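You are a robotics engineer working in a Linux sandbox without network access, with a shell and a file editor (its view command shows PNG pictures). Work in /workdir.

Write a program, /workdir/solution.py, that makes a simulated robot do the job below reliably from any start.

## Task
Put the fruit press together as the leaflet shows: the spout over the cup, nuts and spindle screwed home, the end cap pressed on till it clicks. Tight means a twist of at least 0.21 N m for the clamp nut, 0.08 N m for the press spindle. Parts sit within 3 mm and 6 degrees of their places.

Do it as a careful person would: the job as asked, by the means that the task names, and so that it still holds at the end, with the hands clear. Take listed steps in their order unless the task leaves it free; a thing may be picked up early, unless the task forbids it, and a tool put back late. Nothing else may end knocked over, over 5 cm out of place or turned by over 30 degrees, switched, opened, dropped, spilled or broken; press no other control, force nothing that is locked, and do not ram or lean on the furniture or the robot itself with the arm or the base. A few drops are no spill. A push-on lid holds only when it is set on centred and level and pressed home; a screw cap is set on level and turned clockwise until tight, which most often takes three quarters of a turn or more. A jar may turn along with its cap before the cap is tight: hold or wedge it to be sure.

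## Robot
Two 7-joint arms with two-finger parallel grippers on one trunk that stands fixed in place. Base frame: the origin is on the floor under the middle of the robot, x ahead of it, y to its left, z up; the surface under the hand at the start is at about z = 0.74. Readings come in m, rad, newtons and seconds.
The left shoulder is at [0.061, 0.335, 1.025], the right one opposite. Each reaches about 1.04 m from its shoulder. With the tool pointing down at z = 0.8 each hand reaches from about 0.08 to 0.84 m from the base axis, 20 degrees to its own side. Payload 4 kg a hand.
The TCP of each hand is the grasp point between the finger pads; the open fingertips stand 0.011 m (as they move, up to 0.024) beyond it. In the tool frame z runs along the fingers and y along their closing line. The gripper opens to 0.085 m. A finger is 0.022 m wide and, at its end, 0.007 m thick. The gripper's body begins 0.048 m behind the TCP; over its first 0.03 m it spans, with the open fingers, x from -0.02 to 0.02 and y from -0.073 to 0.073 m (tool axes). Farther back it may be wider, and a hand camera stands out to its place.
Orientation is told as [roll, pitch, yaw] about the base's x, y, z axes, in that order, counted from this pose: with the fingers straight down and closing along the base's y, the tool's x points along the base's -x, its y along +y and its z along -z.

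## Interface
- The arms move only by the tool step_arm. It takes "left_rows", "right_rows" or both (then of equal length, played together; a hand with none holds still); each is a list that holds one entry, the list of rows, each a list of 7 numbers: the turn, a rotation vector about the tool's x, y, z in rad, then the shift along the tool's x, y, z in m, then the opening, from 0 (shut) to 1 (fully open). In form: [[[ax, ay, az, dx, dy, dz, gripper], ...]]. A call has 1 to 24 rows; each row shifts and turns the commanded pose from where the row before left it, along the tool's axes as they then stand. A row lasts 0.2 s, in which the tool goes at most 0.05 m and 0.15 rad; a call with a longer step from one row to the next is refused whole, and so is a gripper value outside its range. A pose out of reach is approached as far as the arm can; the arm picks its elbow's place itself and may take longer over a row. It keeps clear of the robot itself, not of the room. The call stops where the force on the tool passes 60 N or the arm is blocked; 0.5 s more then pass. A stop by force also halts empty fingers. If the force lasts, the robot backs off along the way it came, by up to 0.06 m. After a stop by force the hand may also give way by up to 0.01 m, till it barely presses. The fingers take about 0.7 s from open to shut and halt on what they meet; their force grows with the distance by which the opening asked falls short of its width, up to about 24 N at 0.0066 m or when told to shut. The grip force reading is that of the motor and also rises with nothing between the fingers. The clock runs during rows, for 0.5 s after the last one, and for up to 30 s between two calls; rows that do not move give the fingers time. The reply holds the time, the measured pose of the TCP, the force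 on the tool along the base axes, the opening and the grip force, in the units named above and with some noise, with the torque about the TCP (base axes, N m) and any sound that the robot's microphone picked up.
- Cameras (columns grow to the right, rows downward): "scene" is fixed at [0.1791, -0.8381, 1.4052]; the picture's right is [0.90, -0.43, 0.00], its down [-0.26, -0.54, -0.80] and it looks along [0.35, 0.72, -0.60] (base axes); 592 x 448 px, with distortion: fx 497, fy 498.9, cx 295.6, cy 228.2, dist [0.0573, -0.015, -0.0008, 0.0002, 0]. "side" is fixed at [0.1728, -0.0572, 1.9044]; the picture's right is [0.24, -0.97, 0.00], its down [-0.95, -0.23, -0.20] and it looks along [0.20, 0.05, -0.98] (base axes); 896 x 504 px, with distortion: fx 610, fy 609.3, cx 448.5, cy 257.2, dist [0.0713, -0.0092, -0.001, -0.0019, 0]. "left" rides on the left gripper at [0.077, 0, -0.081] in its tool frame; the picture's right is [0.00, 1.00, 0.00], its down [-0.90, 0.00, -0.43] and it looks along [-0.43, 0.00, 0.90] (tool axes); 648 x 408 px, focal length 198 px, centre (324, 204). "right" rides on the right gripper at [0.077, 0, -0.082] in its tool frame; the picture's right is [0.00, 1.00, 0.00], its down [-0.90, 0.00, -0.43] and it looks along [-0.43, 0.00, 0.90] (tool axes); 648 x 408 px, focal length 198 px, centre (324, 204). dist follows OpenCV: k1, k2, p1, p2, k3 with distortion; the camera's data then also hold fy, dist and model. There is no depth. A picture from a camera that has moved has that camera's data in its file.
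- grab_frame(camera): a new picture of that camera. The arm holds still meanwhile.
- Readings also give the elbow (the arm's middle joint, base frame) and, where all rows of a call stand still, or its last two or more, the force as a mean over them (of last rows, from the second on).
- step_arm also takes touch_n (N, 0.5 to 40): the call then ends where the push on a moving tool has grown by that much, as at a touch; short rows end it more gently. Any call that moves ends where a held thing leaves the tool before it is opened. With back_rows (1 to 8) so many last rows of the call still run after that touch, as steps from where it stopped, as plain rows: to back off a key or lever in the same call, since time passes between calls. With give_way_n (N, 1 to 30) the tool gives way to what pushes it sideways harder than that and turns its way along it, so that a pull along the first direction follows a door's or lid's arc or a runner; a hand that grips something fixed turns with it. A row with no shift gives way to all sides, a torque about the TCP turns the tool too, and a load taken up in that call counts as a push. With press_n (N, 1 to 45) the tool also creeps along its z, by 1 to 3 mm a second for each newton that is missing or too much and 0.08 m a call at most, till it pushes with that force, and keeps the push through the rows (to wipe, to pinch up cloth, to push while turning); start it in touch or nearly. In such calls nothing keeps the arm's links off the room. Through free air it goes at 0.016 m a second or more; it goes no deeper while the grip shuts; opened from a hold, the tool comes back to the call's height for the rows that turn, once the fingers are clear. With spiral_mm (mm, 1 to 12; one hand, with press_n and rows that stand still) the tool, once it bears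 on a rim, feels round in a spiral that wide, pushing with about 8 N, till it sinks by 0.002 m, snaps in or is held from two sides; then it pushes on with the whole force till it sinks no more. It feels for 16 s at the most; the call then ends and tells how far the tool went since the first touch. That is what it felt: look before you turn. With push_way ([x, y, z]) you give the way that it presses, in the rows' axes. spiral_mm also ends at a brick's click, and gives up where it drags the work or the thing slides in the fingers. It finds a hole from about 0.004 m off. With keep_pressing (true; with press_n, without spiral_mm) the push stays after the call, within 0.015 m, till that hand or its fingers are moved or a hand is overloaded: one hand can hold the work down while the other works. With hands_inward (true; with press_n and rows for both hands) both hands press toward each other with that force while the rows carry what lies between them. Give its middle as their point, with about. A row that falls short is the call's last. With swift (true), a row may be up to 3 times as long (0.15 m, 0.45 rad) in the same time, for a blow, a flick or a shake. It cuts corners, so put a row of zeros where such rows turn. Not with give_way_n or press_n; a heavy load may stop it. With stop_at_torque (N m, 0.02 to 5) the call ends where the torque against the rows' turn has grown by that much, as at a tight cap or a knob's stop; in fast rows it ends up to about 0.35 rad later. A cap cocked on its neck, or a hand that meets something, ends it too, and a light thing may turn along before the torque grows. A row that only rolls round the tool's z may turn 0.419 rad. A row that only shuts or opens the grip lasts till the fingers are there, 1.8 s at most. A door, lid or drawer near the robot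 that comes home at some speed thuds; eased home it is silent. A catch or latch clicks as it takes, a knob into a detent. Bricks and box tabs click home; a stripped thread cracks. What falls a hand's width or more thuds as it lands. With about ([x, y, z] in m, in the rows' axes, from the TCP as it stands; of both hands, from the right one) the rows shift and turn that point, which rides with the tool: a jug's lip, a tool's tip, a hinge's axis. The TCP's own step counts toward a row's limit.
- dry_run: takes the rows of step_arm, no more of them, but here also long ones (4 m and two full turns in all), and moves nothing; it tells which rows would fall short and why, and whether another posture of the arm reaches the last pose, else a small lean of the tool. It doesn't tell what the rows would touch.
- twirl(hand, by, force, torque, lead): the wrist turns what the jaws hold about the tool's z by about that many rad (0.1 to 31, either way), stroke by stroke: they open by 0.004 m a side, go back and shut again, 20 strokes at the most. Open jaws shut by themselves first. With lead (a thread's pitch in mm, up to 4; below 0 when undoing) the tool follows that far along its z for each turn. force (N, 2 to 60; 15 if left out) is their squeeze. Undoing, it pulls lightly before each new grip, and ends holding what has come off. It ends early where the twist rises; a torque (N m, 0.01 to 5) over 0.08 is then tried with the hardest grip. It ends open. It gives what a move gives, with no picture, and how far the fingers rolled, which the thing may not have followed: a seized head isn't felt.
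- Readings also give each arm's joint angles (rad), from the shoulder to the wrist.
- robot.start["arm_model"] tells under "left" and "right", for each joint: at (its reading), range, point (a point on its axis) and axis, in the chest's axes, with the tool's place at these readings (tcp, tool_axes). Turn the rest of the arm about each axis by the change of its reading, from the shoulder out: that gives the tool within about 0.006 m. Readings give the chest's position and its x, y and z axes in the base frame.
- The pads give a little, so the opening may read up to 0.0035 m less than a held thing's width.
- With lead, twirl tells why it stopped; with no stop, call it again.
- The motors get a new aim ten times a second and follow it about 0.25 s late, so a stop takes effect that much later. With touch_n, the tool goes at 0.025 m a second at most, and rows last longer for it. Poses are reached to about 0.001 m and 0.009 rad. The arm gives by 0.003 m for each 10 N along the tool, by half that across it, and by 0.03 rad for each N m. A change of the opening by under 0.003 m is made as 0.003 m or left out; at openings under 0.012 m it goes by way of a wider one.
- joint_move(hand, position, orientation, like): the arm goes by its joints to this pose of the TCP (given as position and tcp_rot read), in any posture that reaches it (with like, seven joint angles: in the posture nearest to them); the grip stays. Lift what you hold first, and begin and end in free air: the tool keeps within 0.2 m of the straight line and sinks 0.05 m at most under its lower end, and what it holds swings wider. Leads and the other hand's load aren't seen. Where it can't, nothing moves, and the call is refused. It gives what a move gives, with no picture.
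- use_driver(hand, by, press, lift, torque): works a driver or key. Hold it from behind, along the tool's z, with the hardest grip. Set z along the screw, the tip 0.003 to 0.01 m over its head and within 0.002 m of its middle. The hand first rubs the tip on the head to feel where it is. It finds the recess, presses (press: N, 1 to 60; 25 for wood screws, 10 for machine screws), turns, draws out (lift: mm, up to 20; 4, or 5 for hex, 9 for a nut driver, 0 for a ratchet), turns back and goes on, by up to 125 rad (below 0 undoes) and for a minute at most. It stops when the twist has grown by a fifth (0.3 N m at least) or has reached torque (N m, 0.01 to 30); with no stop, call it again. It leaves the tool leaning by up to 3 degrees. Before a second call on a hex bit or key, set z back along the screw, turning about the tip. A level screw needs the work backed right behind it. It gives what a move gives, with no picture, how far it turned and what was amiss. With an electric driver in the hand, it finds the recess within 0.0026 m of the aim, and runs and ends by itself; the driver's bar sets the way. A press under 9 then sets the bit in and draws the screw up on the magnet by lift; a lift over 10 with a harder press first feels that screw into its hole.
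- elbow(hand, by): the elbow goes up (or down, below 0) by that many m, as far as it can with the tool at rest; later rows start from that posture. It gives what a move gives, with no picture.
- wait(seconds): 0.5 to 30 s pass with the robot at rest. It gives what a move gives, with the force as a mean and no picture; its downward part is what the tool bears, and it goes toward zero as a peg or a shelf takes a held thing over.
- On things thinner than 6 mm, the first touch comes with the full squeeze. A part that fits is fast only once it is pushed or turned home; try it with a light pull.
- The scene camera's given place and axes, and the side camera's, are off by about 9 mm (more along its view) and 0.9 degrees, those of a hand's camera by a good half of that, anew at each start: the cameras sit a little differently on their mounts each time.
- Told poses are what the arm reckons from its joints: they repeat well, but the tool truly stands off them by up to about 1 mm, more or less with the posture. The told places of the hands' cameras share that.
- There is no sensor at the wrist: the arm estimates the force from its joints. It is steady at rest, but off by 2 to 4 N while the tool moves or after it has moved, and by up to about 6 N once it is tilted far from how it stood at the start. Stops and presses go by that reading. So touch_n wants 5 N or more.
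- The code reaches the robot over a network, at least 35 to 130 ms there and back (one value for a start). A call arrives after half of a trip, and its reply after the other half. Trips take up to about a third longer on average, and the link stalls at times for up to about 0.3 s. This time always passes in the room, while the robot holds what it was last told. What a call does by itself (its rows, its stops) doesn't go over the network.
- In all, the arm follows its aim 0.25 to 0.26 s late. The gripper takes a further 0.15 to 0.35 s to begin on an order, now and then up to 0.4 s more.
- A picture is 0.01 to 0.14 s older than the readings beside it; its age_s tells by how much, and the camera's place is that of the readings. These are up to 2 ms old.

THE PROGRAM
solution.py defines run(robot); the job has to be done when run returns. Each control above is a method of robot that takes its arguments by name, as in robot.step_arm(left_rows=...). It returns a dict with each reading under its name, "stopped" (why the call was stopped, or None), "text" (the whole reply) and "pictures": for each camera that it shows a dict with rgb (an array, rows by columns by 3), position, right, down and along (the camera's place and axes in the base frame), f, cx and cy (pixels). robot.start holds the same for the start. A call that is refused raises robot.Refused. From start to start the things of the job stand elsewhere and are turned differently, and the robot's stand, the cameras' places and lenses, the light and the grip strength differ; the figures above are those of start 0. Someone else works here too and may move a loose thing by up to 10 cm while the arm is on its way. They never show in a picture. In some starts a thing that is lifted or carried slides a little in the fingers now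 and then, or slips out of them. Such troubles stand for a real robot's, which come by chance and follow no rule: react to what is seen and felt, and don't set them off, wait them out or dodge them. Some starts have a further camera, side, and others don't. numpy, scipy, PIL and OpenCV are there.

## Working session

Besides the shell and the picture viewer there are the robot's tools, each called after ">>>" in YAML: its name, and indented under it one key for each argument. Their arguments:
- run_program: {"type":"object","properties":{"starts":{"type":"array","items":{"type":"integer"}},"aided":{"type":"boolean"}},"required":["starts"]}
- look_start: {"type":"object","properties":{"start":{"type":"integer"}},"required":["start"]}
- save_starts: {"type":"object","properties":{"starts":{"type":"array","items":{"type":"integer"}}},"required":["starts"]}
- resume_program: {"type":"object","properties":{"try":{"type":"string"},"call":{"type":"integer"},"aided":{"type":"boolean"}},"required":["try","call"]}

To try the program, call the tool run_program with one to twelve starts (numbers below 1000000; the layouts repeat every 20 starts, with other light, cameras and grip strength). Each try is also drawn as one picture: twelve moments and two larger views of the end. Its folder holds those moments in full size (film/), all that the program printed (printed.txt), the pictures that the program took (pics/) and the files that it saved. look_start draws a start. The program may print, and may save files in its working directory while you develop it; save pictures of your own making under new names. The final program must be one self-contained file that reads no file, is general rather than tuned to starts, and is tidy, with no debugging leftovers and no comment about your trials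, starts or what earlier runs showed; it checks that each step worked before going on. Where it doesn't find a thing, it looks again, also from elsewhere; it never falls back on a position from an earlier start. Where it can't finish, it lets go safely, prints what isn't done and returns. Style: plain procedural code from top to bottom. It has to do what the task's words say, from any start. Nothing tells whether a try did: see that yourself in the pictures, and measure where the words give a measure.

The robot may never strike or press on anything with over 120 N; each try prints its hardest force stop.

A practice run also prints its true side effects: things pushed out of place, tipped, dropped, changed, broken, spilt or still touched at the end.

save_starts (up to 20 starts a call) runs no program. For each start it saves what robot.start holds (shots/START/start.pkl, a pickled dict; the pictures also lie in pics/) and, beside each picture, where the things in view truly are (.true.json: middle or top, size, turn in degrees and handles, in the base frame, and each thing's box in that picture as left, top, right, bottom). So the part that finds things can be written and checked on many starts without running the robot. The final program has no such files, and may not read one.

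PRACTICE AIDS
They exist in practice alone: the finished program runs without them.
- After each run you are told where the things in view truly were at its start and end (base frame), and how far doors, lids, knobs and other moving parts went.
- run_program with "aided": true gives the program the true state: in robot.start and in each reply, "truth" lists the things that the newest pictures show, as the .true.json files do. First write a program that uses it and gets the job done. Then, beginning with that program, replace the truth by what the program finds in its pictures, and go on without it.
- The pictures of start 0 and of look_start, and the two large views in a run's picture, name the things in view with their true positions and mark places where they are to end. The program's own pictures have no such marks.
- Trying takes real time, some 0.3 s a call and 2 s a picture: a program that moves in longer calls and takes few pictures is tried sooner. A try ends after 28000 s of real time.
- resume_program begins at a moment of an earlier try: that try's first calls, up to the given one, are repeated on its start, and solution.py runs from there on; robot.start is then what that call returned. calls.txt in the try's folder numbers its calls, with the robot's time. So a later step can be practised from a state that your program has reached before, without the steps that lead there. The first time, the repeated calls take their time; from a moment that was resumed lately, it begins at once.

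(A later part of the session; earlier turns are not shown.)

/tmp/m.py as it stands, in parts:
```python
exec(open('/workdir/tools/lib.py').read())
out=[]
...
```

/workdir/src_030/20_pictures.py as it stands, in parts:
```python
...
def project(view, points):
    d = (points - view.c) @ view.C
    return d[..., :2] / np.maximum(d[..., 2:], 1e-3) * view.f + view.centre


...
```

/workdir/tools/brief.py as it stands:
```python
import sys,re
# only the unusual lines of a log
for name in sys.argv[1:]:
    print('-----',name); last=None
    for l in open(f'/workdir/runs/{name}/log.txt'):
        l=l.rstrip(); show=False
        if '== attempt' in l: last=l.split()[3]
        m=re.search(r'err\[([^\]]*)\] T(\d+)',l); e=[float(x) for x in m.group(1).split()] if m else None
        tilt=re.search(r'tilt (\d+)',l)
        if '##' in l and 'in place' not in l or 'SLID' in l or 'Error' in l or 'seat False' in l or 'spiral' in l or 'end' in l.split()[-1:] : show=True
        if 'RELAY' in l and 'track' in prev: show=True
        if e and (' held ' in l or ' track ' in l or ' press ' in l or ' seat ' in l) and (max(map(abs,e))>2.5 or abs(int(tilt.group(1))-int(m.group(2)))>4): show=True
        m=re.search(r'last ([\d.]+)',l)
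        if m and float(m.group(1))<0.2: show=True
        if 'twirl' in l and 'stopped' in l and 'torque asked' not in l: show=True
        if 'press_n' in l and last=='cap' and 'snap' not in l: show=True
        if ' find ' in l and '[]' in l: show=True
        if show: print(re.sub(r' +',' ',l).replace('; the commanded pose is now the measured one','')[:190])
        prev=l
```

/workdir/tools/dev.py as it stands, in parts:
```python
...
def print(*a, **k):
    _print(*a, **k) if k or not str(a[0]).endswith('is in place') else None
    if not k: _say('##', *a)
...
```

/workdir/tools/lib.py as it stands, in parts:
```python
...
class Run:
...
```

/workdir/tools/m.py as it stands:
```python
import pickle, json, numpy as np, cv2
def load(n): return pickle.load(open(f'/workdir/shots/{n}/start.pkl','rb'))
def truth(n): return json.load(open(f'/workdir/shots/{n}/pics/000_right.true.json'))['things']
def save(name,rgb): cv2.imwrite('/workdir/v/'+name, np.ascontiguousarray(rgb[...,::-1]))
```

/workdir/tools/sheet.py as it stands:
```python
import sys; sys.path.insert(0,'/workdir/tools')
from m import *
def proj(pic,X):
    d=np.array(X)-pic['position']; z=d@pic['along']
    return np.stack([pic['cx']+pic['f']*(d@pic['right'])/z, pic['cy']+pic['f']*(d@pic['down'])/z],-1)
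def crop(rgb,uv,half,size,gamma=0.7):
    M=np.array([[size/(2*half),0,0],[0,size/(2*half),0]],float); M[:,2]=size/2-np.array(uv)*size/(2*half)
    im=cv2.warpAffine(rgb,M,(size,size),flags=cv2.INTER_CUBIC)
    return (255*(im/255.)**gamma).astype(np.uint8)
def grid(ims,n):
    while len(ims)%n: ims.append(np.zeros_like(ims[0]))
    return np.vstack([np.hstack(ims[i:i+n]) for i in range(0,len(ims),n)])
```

>>> run_program:
  starts: [138,0,4,6,17]
  aided: true

```text
start 138: the program ran to its end; ended at 1402 s after 839 calls; force stops 0; side effects: none; picture: runs/031_start138/film.png
truly, at the start (base frame, m): press base middle [0.441, 0.046, 0.837], turned -75.0 degrees; juice cup middle [0.438, -0.342, 0.768], turned 90.0 degrees; juice tray middle [0.47, 0.545, 0.76], turned 146.0 degrees; press basket middle [0.516, 0.287, 0.777], turned 173.0 degrees; strainer disc middle [0.281, 0.5, 0.76], turned 175.0 degrees; plunger middle [0.315, 0.398, 0.785], turned 89.0 degrees; yoke bar middle [0.51, -0.24, 0.758], turned -90.0 degrees; hand wheel middle [0.438, -0.135, 0.756], turned -79.0 degrees; spacer sleeve middle [0.243, -0.338, 0.77], turned 27.0 degrees; thick washer middle [0.713, -0.222, 0.744], turned -25.0 degrees; spacer sleeve middle [0.438, -0.195, 0.78], turned 90.0 degrees; thick washer middle [0.392, -0.219, 0.754], turned -165.0 degrees; press spindle middle [0.418, -0.291, 0.764], turned 157.0 degrees; end cap middle [0.358, -0.262, 0.759], turned 90.0 degrees; clamp nut middle [0.265, -0.143, 0.759], turned -85.0 degrees; clamp nut middle [0.282, -0.046, 0.749], turned -63.0 degrees
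truly, at the end (base frame, m): press base middle [0.441, 0.046, 0.837], turned -75.0 degrees; juice cup middle [0.38, 0.03, 0.773], turned -165.0 degrees; juice tray middle [0.456, 0.049, 0.802], turned -75.0 degrees; press basket middle [0.469, 0.053, 0.827], turned 141.0 degrees; strainer disc middle [0.469, 0.053, 0.81], turned 116.0 degrees; plunger middle [0.47, 0.054, 0.839], turned 43.0 degrees; yoke bar middle [0.47, 0.053, 0.903], turned -75.0 degrees; hand wheel middle [0.47, 0.053, 0.933], turned -110.0 degrees; spacer sleeve middle [0.491, -0.027, 0.865], turned 69.0 degrees; thick washer middle [0.491, -0.026, 0.915], turned 82.0 degrees; spacer sleeve middle [0.45, 0.132, 0.865], turned 127.0 degrees; thick washer middle [0.448, 0.132, 0.915], turned -112.0 degrees; press spindle middle [0.47, 0.053, 0.912], turned -175.0 degrees; end cap middle [0.47, 0.053, 0.949], turned 103.0 degrees; clamp nut middle [0.449, 0.133, 0.936], turned -49.0 degrees; clamp nut middle [0.49, -0.026, 0.936], turned -49.0 degrees
the right hand has met something (stopped in row 3 (right hand): the held thing left the tool; the commanded pose is now the measured one)
the washer has slipped out of the fingers
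the washer is not where it was
the washer is not where it was
the right hand has met something (stopped in row 2 (right hand): the held thing left the tool; the commanded pose is now the measured one)
the wheel has slipped out of the fingers
the cap is not where it was

start 0: the program ran to its end; ended at 1946 s after 1073 calls; force stops 0; side effects: none; picture: runs/031_start0/film.png
truly, at the start (base frame, m): press base middle [0.494, 0.021, 0.837], turned 0.0 degrees; juice cup middle [0.533, -0.388, 0.768], turned 88.0 degrees; juice tray middle [0.572, 0.449, 0.763], turned -4.0 degrees; press basket middle [0.435, 0.264, 0.777], turned -97.0 degrees; strainer disc middle [0.407, 0.467, 0.756], turned 173.0 degrees; plunger middle [0.44, 0.373, 0.785], turned 90.0 degrees; yoke bar middle [0.609, -0.288, 0.758], turned -92.0 degrees; hand wheel middle [0.37, -0.301, 0.756], turned -23.0 degrees; spacer sleeve middle [0.583, -0.476, 0.77], turned 154.0 degrees; thick washer middle [0.355, -0.221, 0.752], turned 8.0 degrees; spacer sleeve middle [0.538, -0.241, 0.78], turned 88.0 degrees; thick washer middle [0.47, -0.239, 0.754], turned 88.0 degrees; press spindle middle [0.536, -0.311, 0.787], turned 88.0 degrees; end cap middle [0.442, -0.285, 0.759], turned 163.0 degrees; clamp nut middle [0.386, -0.441, 0.749], turned -122.0 degrees; clamp nut middle [0.586, -0.136, 0.751], turned -130.0 degrees
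truly, at the end (base frame, m): press base middle [0.494, 0.021, 0.837], turned 0.0 degrees; juice cup middle [0.556, -0.041, 0.773], turned 163.0 degrees; juice tray middle [0.494, 0.038, 0.802], turned 0.0 degrees; press basket middle [0.494, 0.051, 0.827], turned -128.0 degrees; strainer disc middle [0.494, 0.051, 0.81], turned 83.0 degrees; plunger middle [0.493, 0.051, 0.839], turned 60.0 degrees; yoke bar middle [0.494, 0.051, 0.903], turned -180.0 degrees; hand wheel middle [0.493, 0.05, 0.933], turned 17.0 degrees; spacer sleeve middle [0.577, 0.05, 0.865], turned -128.0 degrees; thick washer middle [0.412, 0.05, 0.915], turned -39.0 degrees; spacer sleeve middle [0.412, 0.051, 0.865], turned 112.0 degrees; thick washer middle [0.576, 0.051, 0.915], turned 67.0 degrees; press spindle middle [0.494, 0.051, 0.912], turned 134.0 degrees; end cap middle [0.494, 0.051, 0.949], turned -152.0 degrees; clamp nut middle [0.412, 0.051, 0.936], turned 13.0 degrees; clamp nut middle [0.576, 0.051, 0.936], turned -142.0 degrees
the washer is no longer in its place
the cup is no longer in its place
the cup is not where it was
the cup is not where it was
the cup is not where it was
the cup is not where it was
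the cup is not where it was
the cup is not where it was
the cup is not where it was
the cup is not where it was
the cup is not where it was
the cup is not where it was
the cup is not where it was
the cup is not where it was
the cup is not where it was
the cup is not where it was
Not done: cup

start 4: the program ran to its end; ended at 1019 s after 564 calls; force stops 0; side effects: none; picture: runs/031_start4/film.png
truly, at the start (base frame, m): press base middle [0.44, 0.096, 0.837], turned -156.0 degrees; juice cup middle [0.488, -0.292, 0.768], turned 90.0 degrees; juice tray middle [0.602, 0.495, 0.763], turned -115.0 degrees; press basket middle [0.498, 0.307, 0.777], turned -157.0 degrees; strainer disc middle [0.338, 0.313, 0.76], turned -50.0 degrees; plunger middle [0.357, 0.46, 0.785], turned 3.0 degrees; yoke bar middle [0.56, -0.19, 0.758], turned -90.0 degrees; hand wheel middle [0.474, -0.405, 0.746], turned 103.0 degrees; spacer sleeve middle [0.38, -0.259, 0.78], turned -26.0 degrees; thick washer middle [0.709, -0.268, 0.744], turned 66.0 degrees; spacer sleeve middle [0.47, -0.14, 0.78], turned -147.0 degrees; thick washer middle [0.42, -0.145, 0.754], turned 90.0 degrees; press spindle middle [0.449, -0.212, 0.764], turned 97.0 degrees; end cap middle [0.496, -0.182, 0.759], turned -167.0 degrees; clamp nut middle [0.321, -0.145, 0.759], turned -142.0 degrees; clamp nut middle [0.287, -0.281, 0.749], turned -127.0 degrees
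truly, at the end (base frame, m): press base middle [0.44, 0.096, 0.837], turned -156.0 degrees; juice cup middle [0.479, 0.148, 0.773], turned 144.0 degrees; juice tray middle [0.446, 0.081, 0.802], turned -157.0 degrees; press basket middle [0.451, 0.069, 0.827], turned 169.0 degrees; plunger middle [0.451, 0.069, 0.839], turned -63.0 degrees; yoke bar middle [0.56, -0.19, 0.758], turned -90.0 degrees; hand wheel middle [0.474, -0.405, 0.746], turned 103.0 degrees; spacer sleeve middle [0.376, 0.035, 0.865], turned 18.0 degrees; thick washer middle [0.709, -0.268, 0.744], turned 66.0 degrees; spacer sleeve middle [0.494, -0.035, 0.757], turned 152.0 degrees; thick washer middle [0.42, -0.145, 0.754], turned 90.0 degrees; press spindle middle [0.447, -0.212, 0.764], turned -173.0 degrees; end cap middle [0.496, -0.182, 0.759], turned -167.0 degrees; clamp nut middle [0.321, -0.145, 0.759], turned -142.0 degrees; clamp nut middle [0.287, -0.281, 0.749], turned -127.0 degrees; basket board middle [0.466, 0.385, 0.745], turned -90.0 degrees
the left hand has met something (stopped in row 7 (left hand): the held thing left the tool; the commanded pose is now the measured one)
the sleeve has slipped out of the fingers
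no way to take the sleeve was found
the sleeve is not where it was
the sleeve is not where it was
no way to take the sleeve was found
no way to take the sleeve was found
no way to take the sleeve was found
no way to take the sleeve was found
no way to take the sleeve was found
no way to take the sleeve was found
no way to take the sleeve was found
no way to take the sleeve was found
no way to take the sleeve was found
Not done: sleeve, yoke, washer, washer, nut, nut, spindle, wheel, cap

start 6: the program ran to its end; ended at 2613 s after 1344 calls; force stops 0; side effects: none; picture: runs/031_start6/film.png
truly, at the start (base frame, m): press base middle [0.49, 0.098, 0.837], turned -88.0 degrees; juice cup middle [0.468, -0.284, 0.768], turned -130.0 degrees; juice tray middle [0.339, 0.521, 0.762], turned 95.0 degrees; press basket middle [0.537, 0.299, 0.777], turned 46.0 degrees; strainer disc middle [0.321, 0.096, 0.75], turned 111.0 degrees; plunger middle [0.365, 0.403, 0.785], turned -173.0 degrees; yoke bar middle [0.56, -0.19, 0.758], turned -90.0 degrees; hand wheel middle [0.474, -0.418, 0.746], turned 137.0 degrees; spacer sleeve middle [0.583, -0.065, 0.78], turned 56.0 degrees; thick washer middle [0.532, -0.045, 0.751], turned -119.0 degrees; spacer sleeve middle [0.436, -0.13, 0.78], turned 153.0 degrees; thick washer middle [0.393, -0.135, 0.754], turned 100.0 degrees; press spindle middle [0.438, -0.172, 0.764], turned 11.0 degrees; end cap middle [0.484, -0.184, 0.759], turned -93.0 degrees; clamp nut middle [0.338, -0.139, 0.759], turned -87.0 degrees; clamp nut middle [0.298, -0.2, 0.753], turned -55.0 degrees
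truly, at the end (base frame, m): press base middle [0.49, 0.098, 0.837], turned -88.0 degrees; juice cup middle [0.435, 0.17, 0.773], turned -113.0 degrees; juice tray middle [0.507, 0.098, 0.802], turned -88.0 degrees; press basket middle [0.521, 0.1, 0.827], turned 17.0 degrees; strainer disc middle [0.521, 0.1, 0.81], turned 100.0 degrees; plunger middle [0.52, 0.098, 0.839], turned 144.0 degrees; yoke bar middle [0.52, 0.099, 0.903], turned -88.0 degrees; hand wheel middle [0.52, 0.099, 0.933], turned 172.0 degrees; spacer sleeve middle [0.517, 0.181, 0.865], turned 69.0 degrees; thick washer middle [0.517, 0.181, 0.915], turned -35.0 degrees; spacer sleeve middle [0.523, 0.017, 0.865], turned 148.0 degrees; thick washer middle [0.523, 0.016, 0.915], turned 70.0 degrees; press spindle middle [0.52, 0.099, 0.912], turned 104.0 degrees; end cap middle [0.52, 0.099, 0.949], turned -142.0 degrees; clamp nut middle [0.517, 0.181, 0.936], turned -39.0 degrees; clamp nut middle [0.523, 0.017, 0.936], turned 76.0 degrees
the washer is no longer in its place
the cap is not where it was
the cup is no longer in its place
the cup is not where it was
the cup is not where it was
the cup is not where it was
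the cup is not where it was
the cup is not where it was
the cup is not where it was
the cup is not where it was
the cup is not where it was
the cup is not where it was
the cup is not where it was
the cup is not where it was
the cup is not where it was
the cup is not between the fingers
the cup is not where it was
Not done: cup

start 17: the program ran to its end; ended at 2214 s after 1150 calls; force stops 0; side effects: none; picture: runs/031_start17/film.png
truly, at the start (base frame, m): press base middle [0.492, 0.142, 0.837], turned 107.0 degrees; juice cup middle [0.538, -0.242, 0.768], turned 90.0 degrees; juice tray middle [0.651, 0.579, 0.759], turned 172.0 degrees; press basket middle [0.593, 0.397, 0.777], turned -37.0 degrees; strainer disc middle [0.395, 0.388, 0.76], turned -4.0 degrees; plunger middle [0.42, 0.529, 0.785], turned 90.0 degrees; yoke bar middle [0.61, -0.14, 0.758], turned -90.0 degrees; hand wheel middle [0.502, -0.368, 0.746], turned -96.0 degrees; spacer sleeve middle [0.652, 0.082, 0.77], turned -106.0 degrees; thick washer middle [0.708, -0.243, 0.744], turned 177.0 degrees; spacer sleeve middle [0.538, -0.095, 0.78], turned 90.0 degrees; thick washer middle [0.499, -0.085, 0.754], turned -100.0 degrees; press spindle middle [0.454, -0.129, 0.764], turned 11.0 degrees; end cap middle [0.479, -0.174, 0.759], turned -6.0 degrees; clamp nut middle [0.429, -0.339, 0.749], turned 70.0 degrees; clamp nut middle [0.416, -0.264, 0.759], turned -131.0 degrees
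truly, at the end (base frame, m): press base middle [0.492, 0.142, 0.837], turned 107.0 degrees; juice cup middle [0.533, 0.222, 0.773], turned 107.0 degrees; juice tray middle [0.476, 0.137, 0.802], turned 108.0 degrees; press basket middle [0.462, 0.133, 0.827], turned -64.0 degrees; strainer disc middle [0.463, 0.133, 0.81], turned -47.0 degrees; plunger middle [0.462, 0.134, 0.839], turned 32.0 degrees; yoke bar middle [0.463, 0.133, 0.903], turned -73.0 degrees; hand wheel middle [0.463, 0.133, 0.933], turned -55.0 degrees; spacer sleeve middle [0.487, 0.055, 0.865], turned -95.0 degrees; thick washer middle [0.488, 0.055, 0.915], turned -156.0 degrees; spacer sleeve middle [0.439, 0.211, 0.865], turned 122.0 degrees; thick washer middle [0.439, 0.212, 0.915], turned -126.0 degrees; press spindle middle [0.463, 0.133, 0.912], turned -60.0 degrees; end cap middle [0.463, 0.133, 0.948], turned -4.0 degrees; clamp nut middle [0.439, 0.212, 0.936], turned 149.0 degrees; clamp nut middle [0.488, 0.055, 0.936], turned -99.0 degrees
the washer is no longer in its place
the cup is no longer in its place
the cup is not where it was
no cup is to be seen
the cup is not where it was
no way to take the cup was found
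the cup is not where it was
no way to take the cup was found
the cup is not where it was
the cup is not where it was
the cup is not where it was
the cup is not where it was
the cup is not where it was
the cup is not where it was
the cup is not where it was
the cup is not where it was
Not done: cup
```

```bash
cd /workdir; for n in 0 6 17; do echo "--- $n"; grep -n "mounted?" runs/031_start$n/log.txt | cut -c1-150; awk '/cup is no longer/{f=1} f' runs/031_start$n/log.txt | head -22 | sed 's/  */ /g' | cut -c1-170; done; echo; python tools/brief.py 031_start138
```

```text
--- 0
165:[599|113]   mounted? washer@[411.   50.8 911. ] tilt 0 s0.00 err[-1.   0.8  0. ] T0 52 0.47 True True
178:[671|121]   mounted? washer@[575.1  50.6 911. ] tilt 0 s0.00 err[32.1 -1.4  0. ] T0 52 0.05 False False
207:[794|146]   mounted? washer@[575.   50.4 911. ] tilt 0 s0.00 err[-1.   0.4  0. ] T0 48 0.46 True True
260:[1064|172]   mounted? cup@[493.  -42.2 755. ] tilt 0 s0.00 err[-63.   -1.2   0. ] T0 268 0.13 False False
[1064|172] ## the cup is no longer in its place
[1071|174] press base@[493.2 50.9 740. ] tilt 0 s0.52 err[-0.8 -0.1 0.5] T0 dyaw0.0
[1071|174] == attempt cup t=1071.10 real 1859
[1083|179] find cup ['cup@[394. 78.6 773.2] tilt 77 s0.39 err[-179.6 119.7 4.1] T0']
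[1083|179] search_near cup ['cup@[394. 78.6 773.2] tilt 77 s0.39 err[-179.6 119.7 4.1] T0']
[1111|183] ## the cup is not where it was
[1114|183] == attempt cup t=1114.40 real 1908
[1126|188] find cup ['cup@[469.5 127.8 778.5] tilt 91 s0.31 err[-86.5 186.8 5.1] T0']
[1126|188] search_near cup ['cup@[469.5 127.8 778.5] tilt 91 s0.31 err[-86.5 186.8 5.1] T0']
[1156|192] ## the cup is not where it was
[1159|192] == attempt cup t=1159.40 real 1974
[1170|197] find cup []
[1170|197] find cup []
[1170|197] search_near cup []
[1302|219] find cup ['cup@[407.7 197.1 743.2] tilt 84 s0.29 err[-147.1 220.3 -27.9] T0']
[1336|223] ## the cup is not where it was
[1338|223] == attempt cup t=1338.20 real 2195
[1349|228] find cup ['cup@[563. 199.1 778.8] tilt 91 s0.54 err[ 7.1 222.1 5.6] T0']
[1349|228] search_near cup ['cup@[563. 199.1 778.8] tilt 91 s0.54 err[ 7.1 222.1 5.6] T0']
[1364|232] track cup@[562.4 194.4 776.1] tilt 99 s0.54 err[ 6.3 217.6 0.3] T0 last 0.20
[1404|232] plan cup@[562.4 194.4 776.1] tilt 99 s0.54 err[ 6.3 217.6 0.3] T0 right RELAY [ 440.3 -335.8 790.8] c18.6 lean9/57 yaw-90/-300 st0,-90,0,0 o21
[1414|233] ## the cup is not where it was
--- 6
174:[737|119]   mounted? washer@[516.5 180.8 911. ] tilt 0 s0.00 err[-0.5 -0.2  0. ] T0 53 0.56 True True
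187:[783|127]   mounted? washer@[522.7  17.3 911. ] tilt 0 s0.00 err[  2.7 -81.7   0. ] T0 50 0.10 False False
216:[896|152]   mounted? washer@[522.5  16.7 911. ] tilt 0 s0.00 err[-1.5 -0.3  0. ] T0 50 0.53 True True
294:[1357|199]   mounted? cup@[426.9  95.7 755. ] tilt 0 s0.00 err[ -8.1 -74.3   0. ] T0 262 0.26 False False
[1357|199] ## the cup is no longer in its place
[1364|201] press base@[520.2 99.4 740. ] tilt 0 s0.64 err[0.2 0.3 0.5] T0 dyaw0.1
[1364|201] == attempt cup t=1364.50 real 2272
[1377|206] find cup ['cup@[546.8 -38.1 780.8] tilt 95 s0.52 err[ 111. -190.2 6.2] T0']
[1377|206] search_near cup ['cup@[546.8 -38.1 780.8] tilt 95 s0.52 err[ 111. -190.2 6.2] T0']
[1408|210] track cup@[541.8 -10.7 763.2] tilt 83 s0.52 err[ 107. -198.6 -7.5] T0 last 0.36
[1408|210] plan cup@[541.8 -10.7 763.2] tilt 83 s0.52 err[ 107. -198.6 -7.5] T0 right RELAY [ 432.9 -172.4 793.8] c13.6 lean38/12 yaw-269/-210 st0,45,0,0 o21
[1424|211] ## the cup is not where it was
[1427|211] == attempt cup t=1427.00 real 2346
[1443|216] find cup ['cup@[443.4 -12.2 762. ] tilt 84 s0.27 err[ 8.4 -200.1 -9.1] T0']
[1443|216] search_near cup ['cup@[443.4 -12.2 762. ] tilt 84 s0.27 err[ 8.4 -200.1 -9.1] T0']
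[1476|220] ## the cup is not where it was
[1479|220] == attempt cup t=1479.10 real 2416
[1490|225] find cup ['cup@[620.2 29.3 778.4] tilt 99 s0.56 err[ 167.5 -141.4 2.7] T0']
[1490|225] search_near cup ['cup@[620.2 29.3 778.4] tilt 99 s0.56 err[ 167.5 -141.4 2.7] T0']
[1535|229] ## the cup is not where it was
[1538|229] == attempt cup t=1538.20 real 2488
[1550|234] find cup ['cup@[ 754.2 -133.3 762.1] tilt 84 s0.49 err[ 301.4 -305.4 -9. ] T0']
[1550|234] search_near cup ['cup@[ 754.2 -133.3 762.1] tilt 84 s0.49 err[ 301.4 -305.4 -9. ] T0']
[1595|238] ## the cup is not where it was
[1598|238] == attempt cup t=1597.90 real 2559
[1608|243] find cup []
--- 17
174:[664|117]   mounted? washer@[487.8  55.4 911. ] tilt 0 s0.00 err[-0.2 -0.6  0. ] T0 52 0.49 True True
187:[705|123]   mounted? washer@[439.  211.8 911. ] tilt 0 s0.00 err[-7.  30.8  0. ] T0 53 0.04 False False
216:[854|148]   mounted? washer@[438.9 212.7 911. ] tilt 0 s0.00 err[-0.1  0.7  0. ] T0 52 0.59 True True
280:[1238|183]   mounted? cup@[552.4 161.5 755. ] tilt 0 s0.00 err[ 19.4 -60.5   0. ] T0 284 0.13 False False
[1238|183] ## the cup is no longer in its place
[1245|185] press base@[463.6 134.6 740. ] tilt 0 s0.59 err[0.2 1.4 0.5] T0 dyaw0.2
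[1245|185] == attempt cup t=1244.60 real 2076
[1258|190] find cup ['cup@[411.5 -31.3 779.5] tilt 96 s0.60 err[-121.5 -235.4 4.6] T0']
[1258|190] search_near cup ['cup@[411.5 -31.3 779.5] tilt 96 s0.60 err[-121.5 -235.4 4.6] T0']
[1287|194] ## the cup is not where it was
[1290|194] == attempt cup t=1290.10 real 2124
[1302|199] find cup []
[1302|199] find cup []
[1302|199] search_near cup []
[1440|221] find cup []
[1440|221] ## no cup is to be seen
[1460|221] == attempt cup t=1460.10 real 2329
[1482|226] find cup ['cup@[530.4 -37. 772.1] tilt 84 s0.45 err[ -2.5 -241.1 0.9] T0']
[1482|226] search_near cup ['cup@[530.4 -37. 772.1] tilt 84 s0.45 err[ -2.5 -241.1 0.9] T0']
[1512|230] ## the cup is not where it was
[1515|230] == attempt cup t=1515.00 real 2385
[1528|235] find cup []
[1528|235] find cup ['cup@[436.8 131.7 777.1] tilt 84 s0.42 err[-111.9 -99. 6. ] T0']
[1528|235] search_near cup ['cup@[436.8 131.7 777.1] tilt 84 s0.42 err[-111.9 -99. 6. ] T0']
[1585|239] track cup@[442.6 127.1 777.1] tilt 84 s0.42 err[-104.9 -105.5 6. ] T0 last 0.00
[1585|239] ## no way to take the cup was found

----- 031_start138
[192|35] track tray@[465.3 528.9 745. ] tilt 8 s0.45 err[ 2.7 -2.5 -1.1] T10 dyaw0.7 last 0.39
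[194|36] held tray@[466.2 529.8 745.5] tilt 10 s0.00 err[ 3.9 -1.2 -0.7] T10 dyaw-0.6 off [-4.2 0.4 1.7] w2.3
[207|37] held tray@[470.5 53.1 809.7] tilt 0 s0.00 err[-1. 3.3 -2.3] T1 dyaw-0.3 off [-4.2 0.4 1.7] w2.3
[244|45] SLID
[288|54] SLID
[561|95] SLID
[607|103] ## the right hand has met something (stopped in row 3 (right hand): the held thing left the tool)
[609|103] ## the washer has slipped out of the fingers
[651|112] ## the washer is not where it was
[677|121] ## the washer is not where it was
[851|152] plan spindle@[ 385.3 -276.3 764. ] tilt 90 s0.19 err[ 0.1 -0. -0. ] T90 left RELAY [ 333.9 -206.9 780.2] c29.3 lean15/15 yaw-22/67 st1,-105,0,7 o21
[968|166] seat False spindle@[470.2 52.9 891. ] tilt 1 s0.00 err[ 0.2 -0.4 -0.5] T0 miss [-0. 0.5 15. ]
[1163|180] ## the right hand has met something (stopped in row 2 (right hand): the held thing left the tool)
[1166|180] ## the wheel has slipped out of the fingers
[1265|198] ## the cap is not where it was
[1361|211] step_arm {'press_n': 20} [471.1 53.2 982.2] F [0.3, 1.1, 20.2] Tz -0.04 w 0.0 []
[1402|215] end
```

```bash
cd /workdir && awk '/sleeve has slipped/{f=1} f' runs/031_start4/log.txt | head -24 | sed 's/  */ /g' | cut -c1-170; python - <<'EOF'
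exec(open('tools/lib.py').read())
R=Run('031_start4'); P=np.array([0.494,-0.035,0.757]); ims=[]
ids=[i for i,d in enumerate(R.L) if d['tag']==['search_near']][:5]
for i in ids+[ids[-1]+k for k in (1,2,3)]:
    v=R[i]; ims.append(crop(v.rgb,project(v,P),0.08*v.f/((P-v.c)@v.C[:,2]),300)); cv2.putText(ims[-1],str(i),(4,14),0,.5,(255,255,0),1)
print([t for t in v.truth if 'sleeve' in t['name']])
save('a.png',grid(ims,4))
EOF
```

```text
[475|76] ## the sleeve has slipped out of the fingers
[477|76] == attempt sleeve t=477.30 real 668
[507|81] find sleeve ['sleeve@[374. -49.5 746.1] tilt 90 s0.36 err[-120.1 -44.5 -10.9] T104']
[507|81] search_near sleeve ['sleeve@[374. -49.5 746.1] tilt 90 s0.36 err[-120.1 -44.5 -10.9] T104']
[522|85] track sleeve@[374.6 -51.3 746.6] tilt 90 s0.36 err[-119. -46.3 -10.4] T104 last 0.28
[522|85] ## no way to take the sleeve was found
[542|85] == attempt sleeve t=542.10 real 754
[554|90] find sleeve ['sleeve@[551.1 -36.5 760.5] tilt 90 s0.38 err[27.1 -1.7 3.5] T104']
[554|90] search_near sleeve ['sleeve@[551.1 -36.5 760.5] tilt 90 s0.38 err[27.1 -1.7 3.5] T104']
[576|94] ## the sleeve is not where it was
[579|94] == attempt sleeve t=578.80 real 811
[591|99] find sleeve ['sleeve@[618.4 140.6 740.2] tilt 4 s0.54 err[126.3 176.3 13.1] T104']
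[591|99] search_near sleeve ['sleeve@[618.4 140.6 740.2] tilt 4 s0.54 err[126.3 176.3 13.1] T104']
[632|103] ## the sleeve is not where it was
[635|103] == attempt sleeve t=634.80 real 887
[648|108] find sleeve ['sleeve@[595.2 244.5 745.1] tilt 90 s0.35 err[101.3 309.5 -11.9] T104']
[648|108] search_near sleeve ['sleeve@[595.2 244.5 745.1] tilt 90 s0.35 err[101.3 309.5 -11.9] T104']
[662|112] track sleeve@[595. 246.2 743.8] tilt 90 s0.35 err[101.1 311.2 -13.2] T104 last 0.43
[662|112] ## no way to take the sleeve was found
[672|112] == attempt sleeve t=671.70 real 933
[684|117] find sleeve ['sleeve@[430.8 244.8 760.9] tilt 90 s0.30 err[ 54.8 239.8 -104.1] T0']
[684|117] search_near sleeve ['sleeve@[430.8 244.8 760.9] tilt 90 s0.30 err[ 54.8 239.8 -104.1] T0']
[705|121] track sleeve@[424.9 246.1 746.4] tilt 90 s0.30 err[ 48. 241.1 -118.6] T0 last 0.40
[705|121] ## no way to take the sleeve was found
[{'name': 'spacer sleeve', 'centre': [0.376, 0.035, 0.865], 'size': [0.022, 0.022, 0.06], 'yaw': 18.0, 'tilt': 0, 'foot_top_z': [0.835, 0.895]}, {'name': 'spacer sleeve', 'centre': [0.494, -0.035, 0.757], 'size': [0.022, 0.022, 0.06], 'yaw': 152.0, 'tilt': 104, 'foot_top_z': [0.736, 0.778]}]
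```

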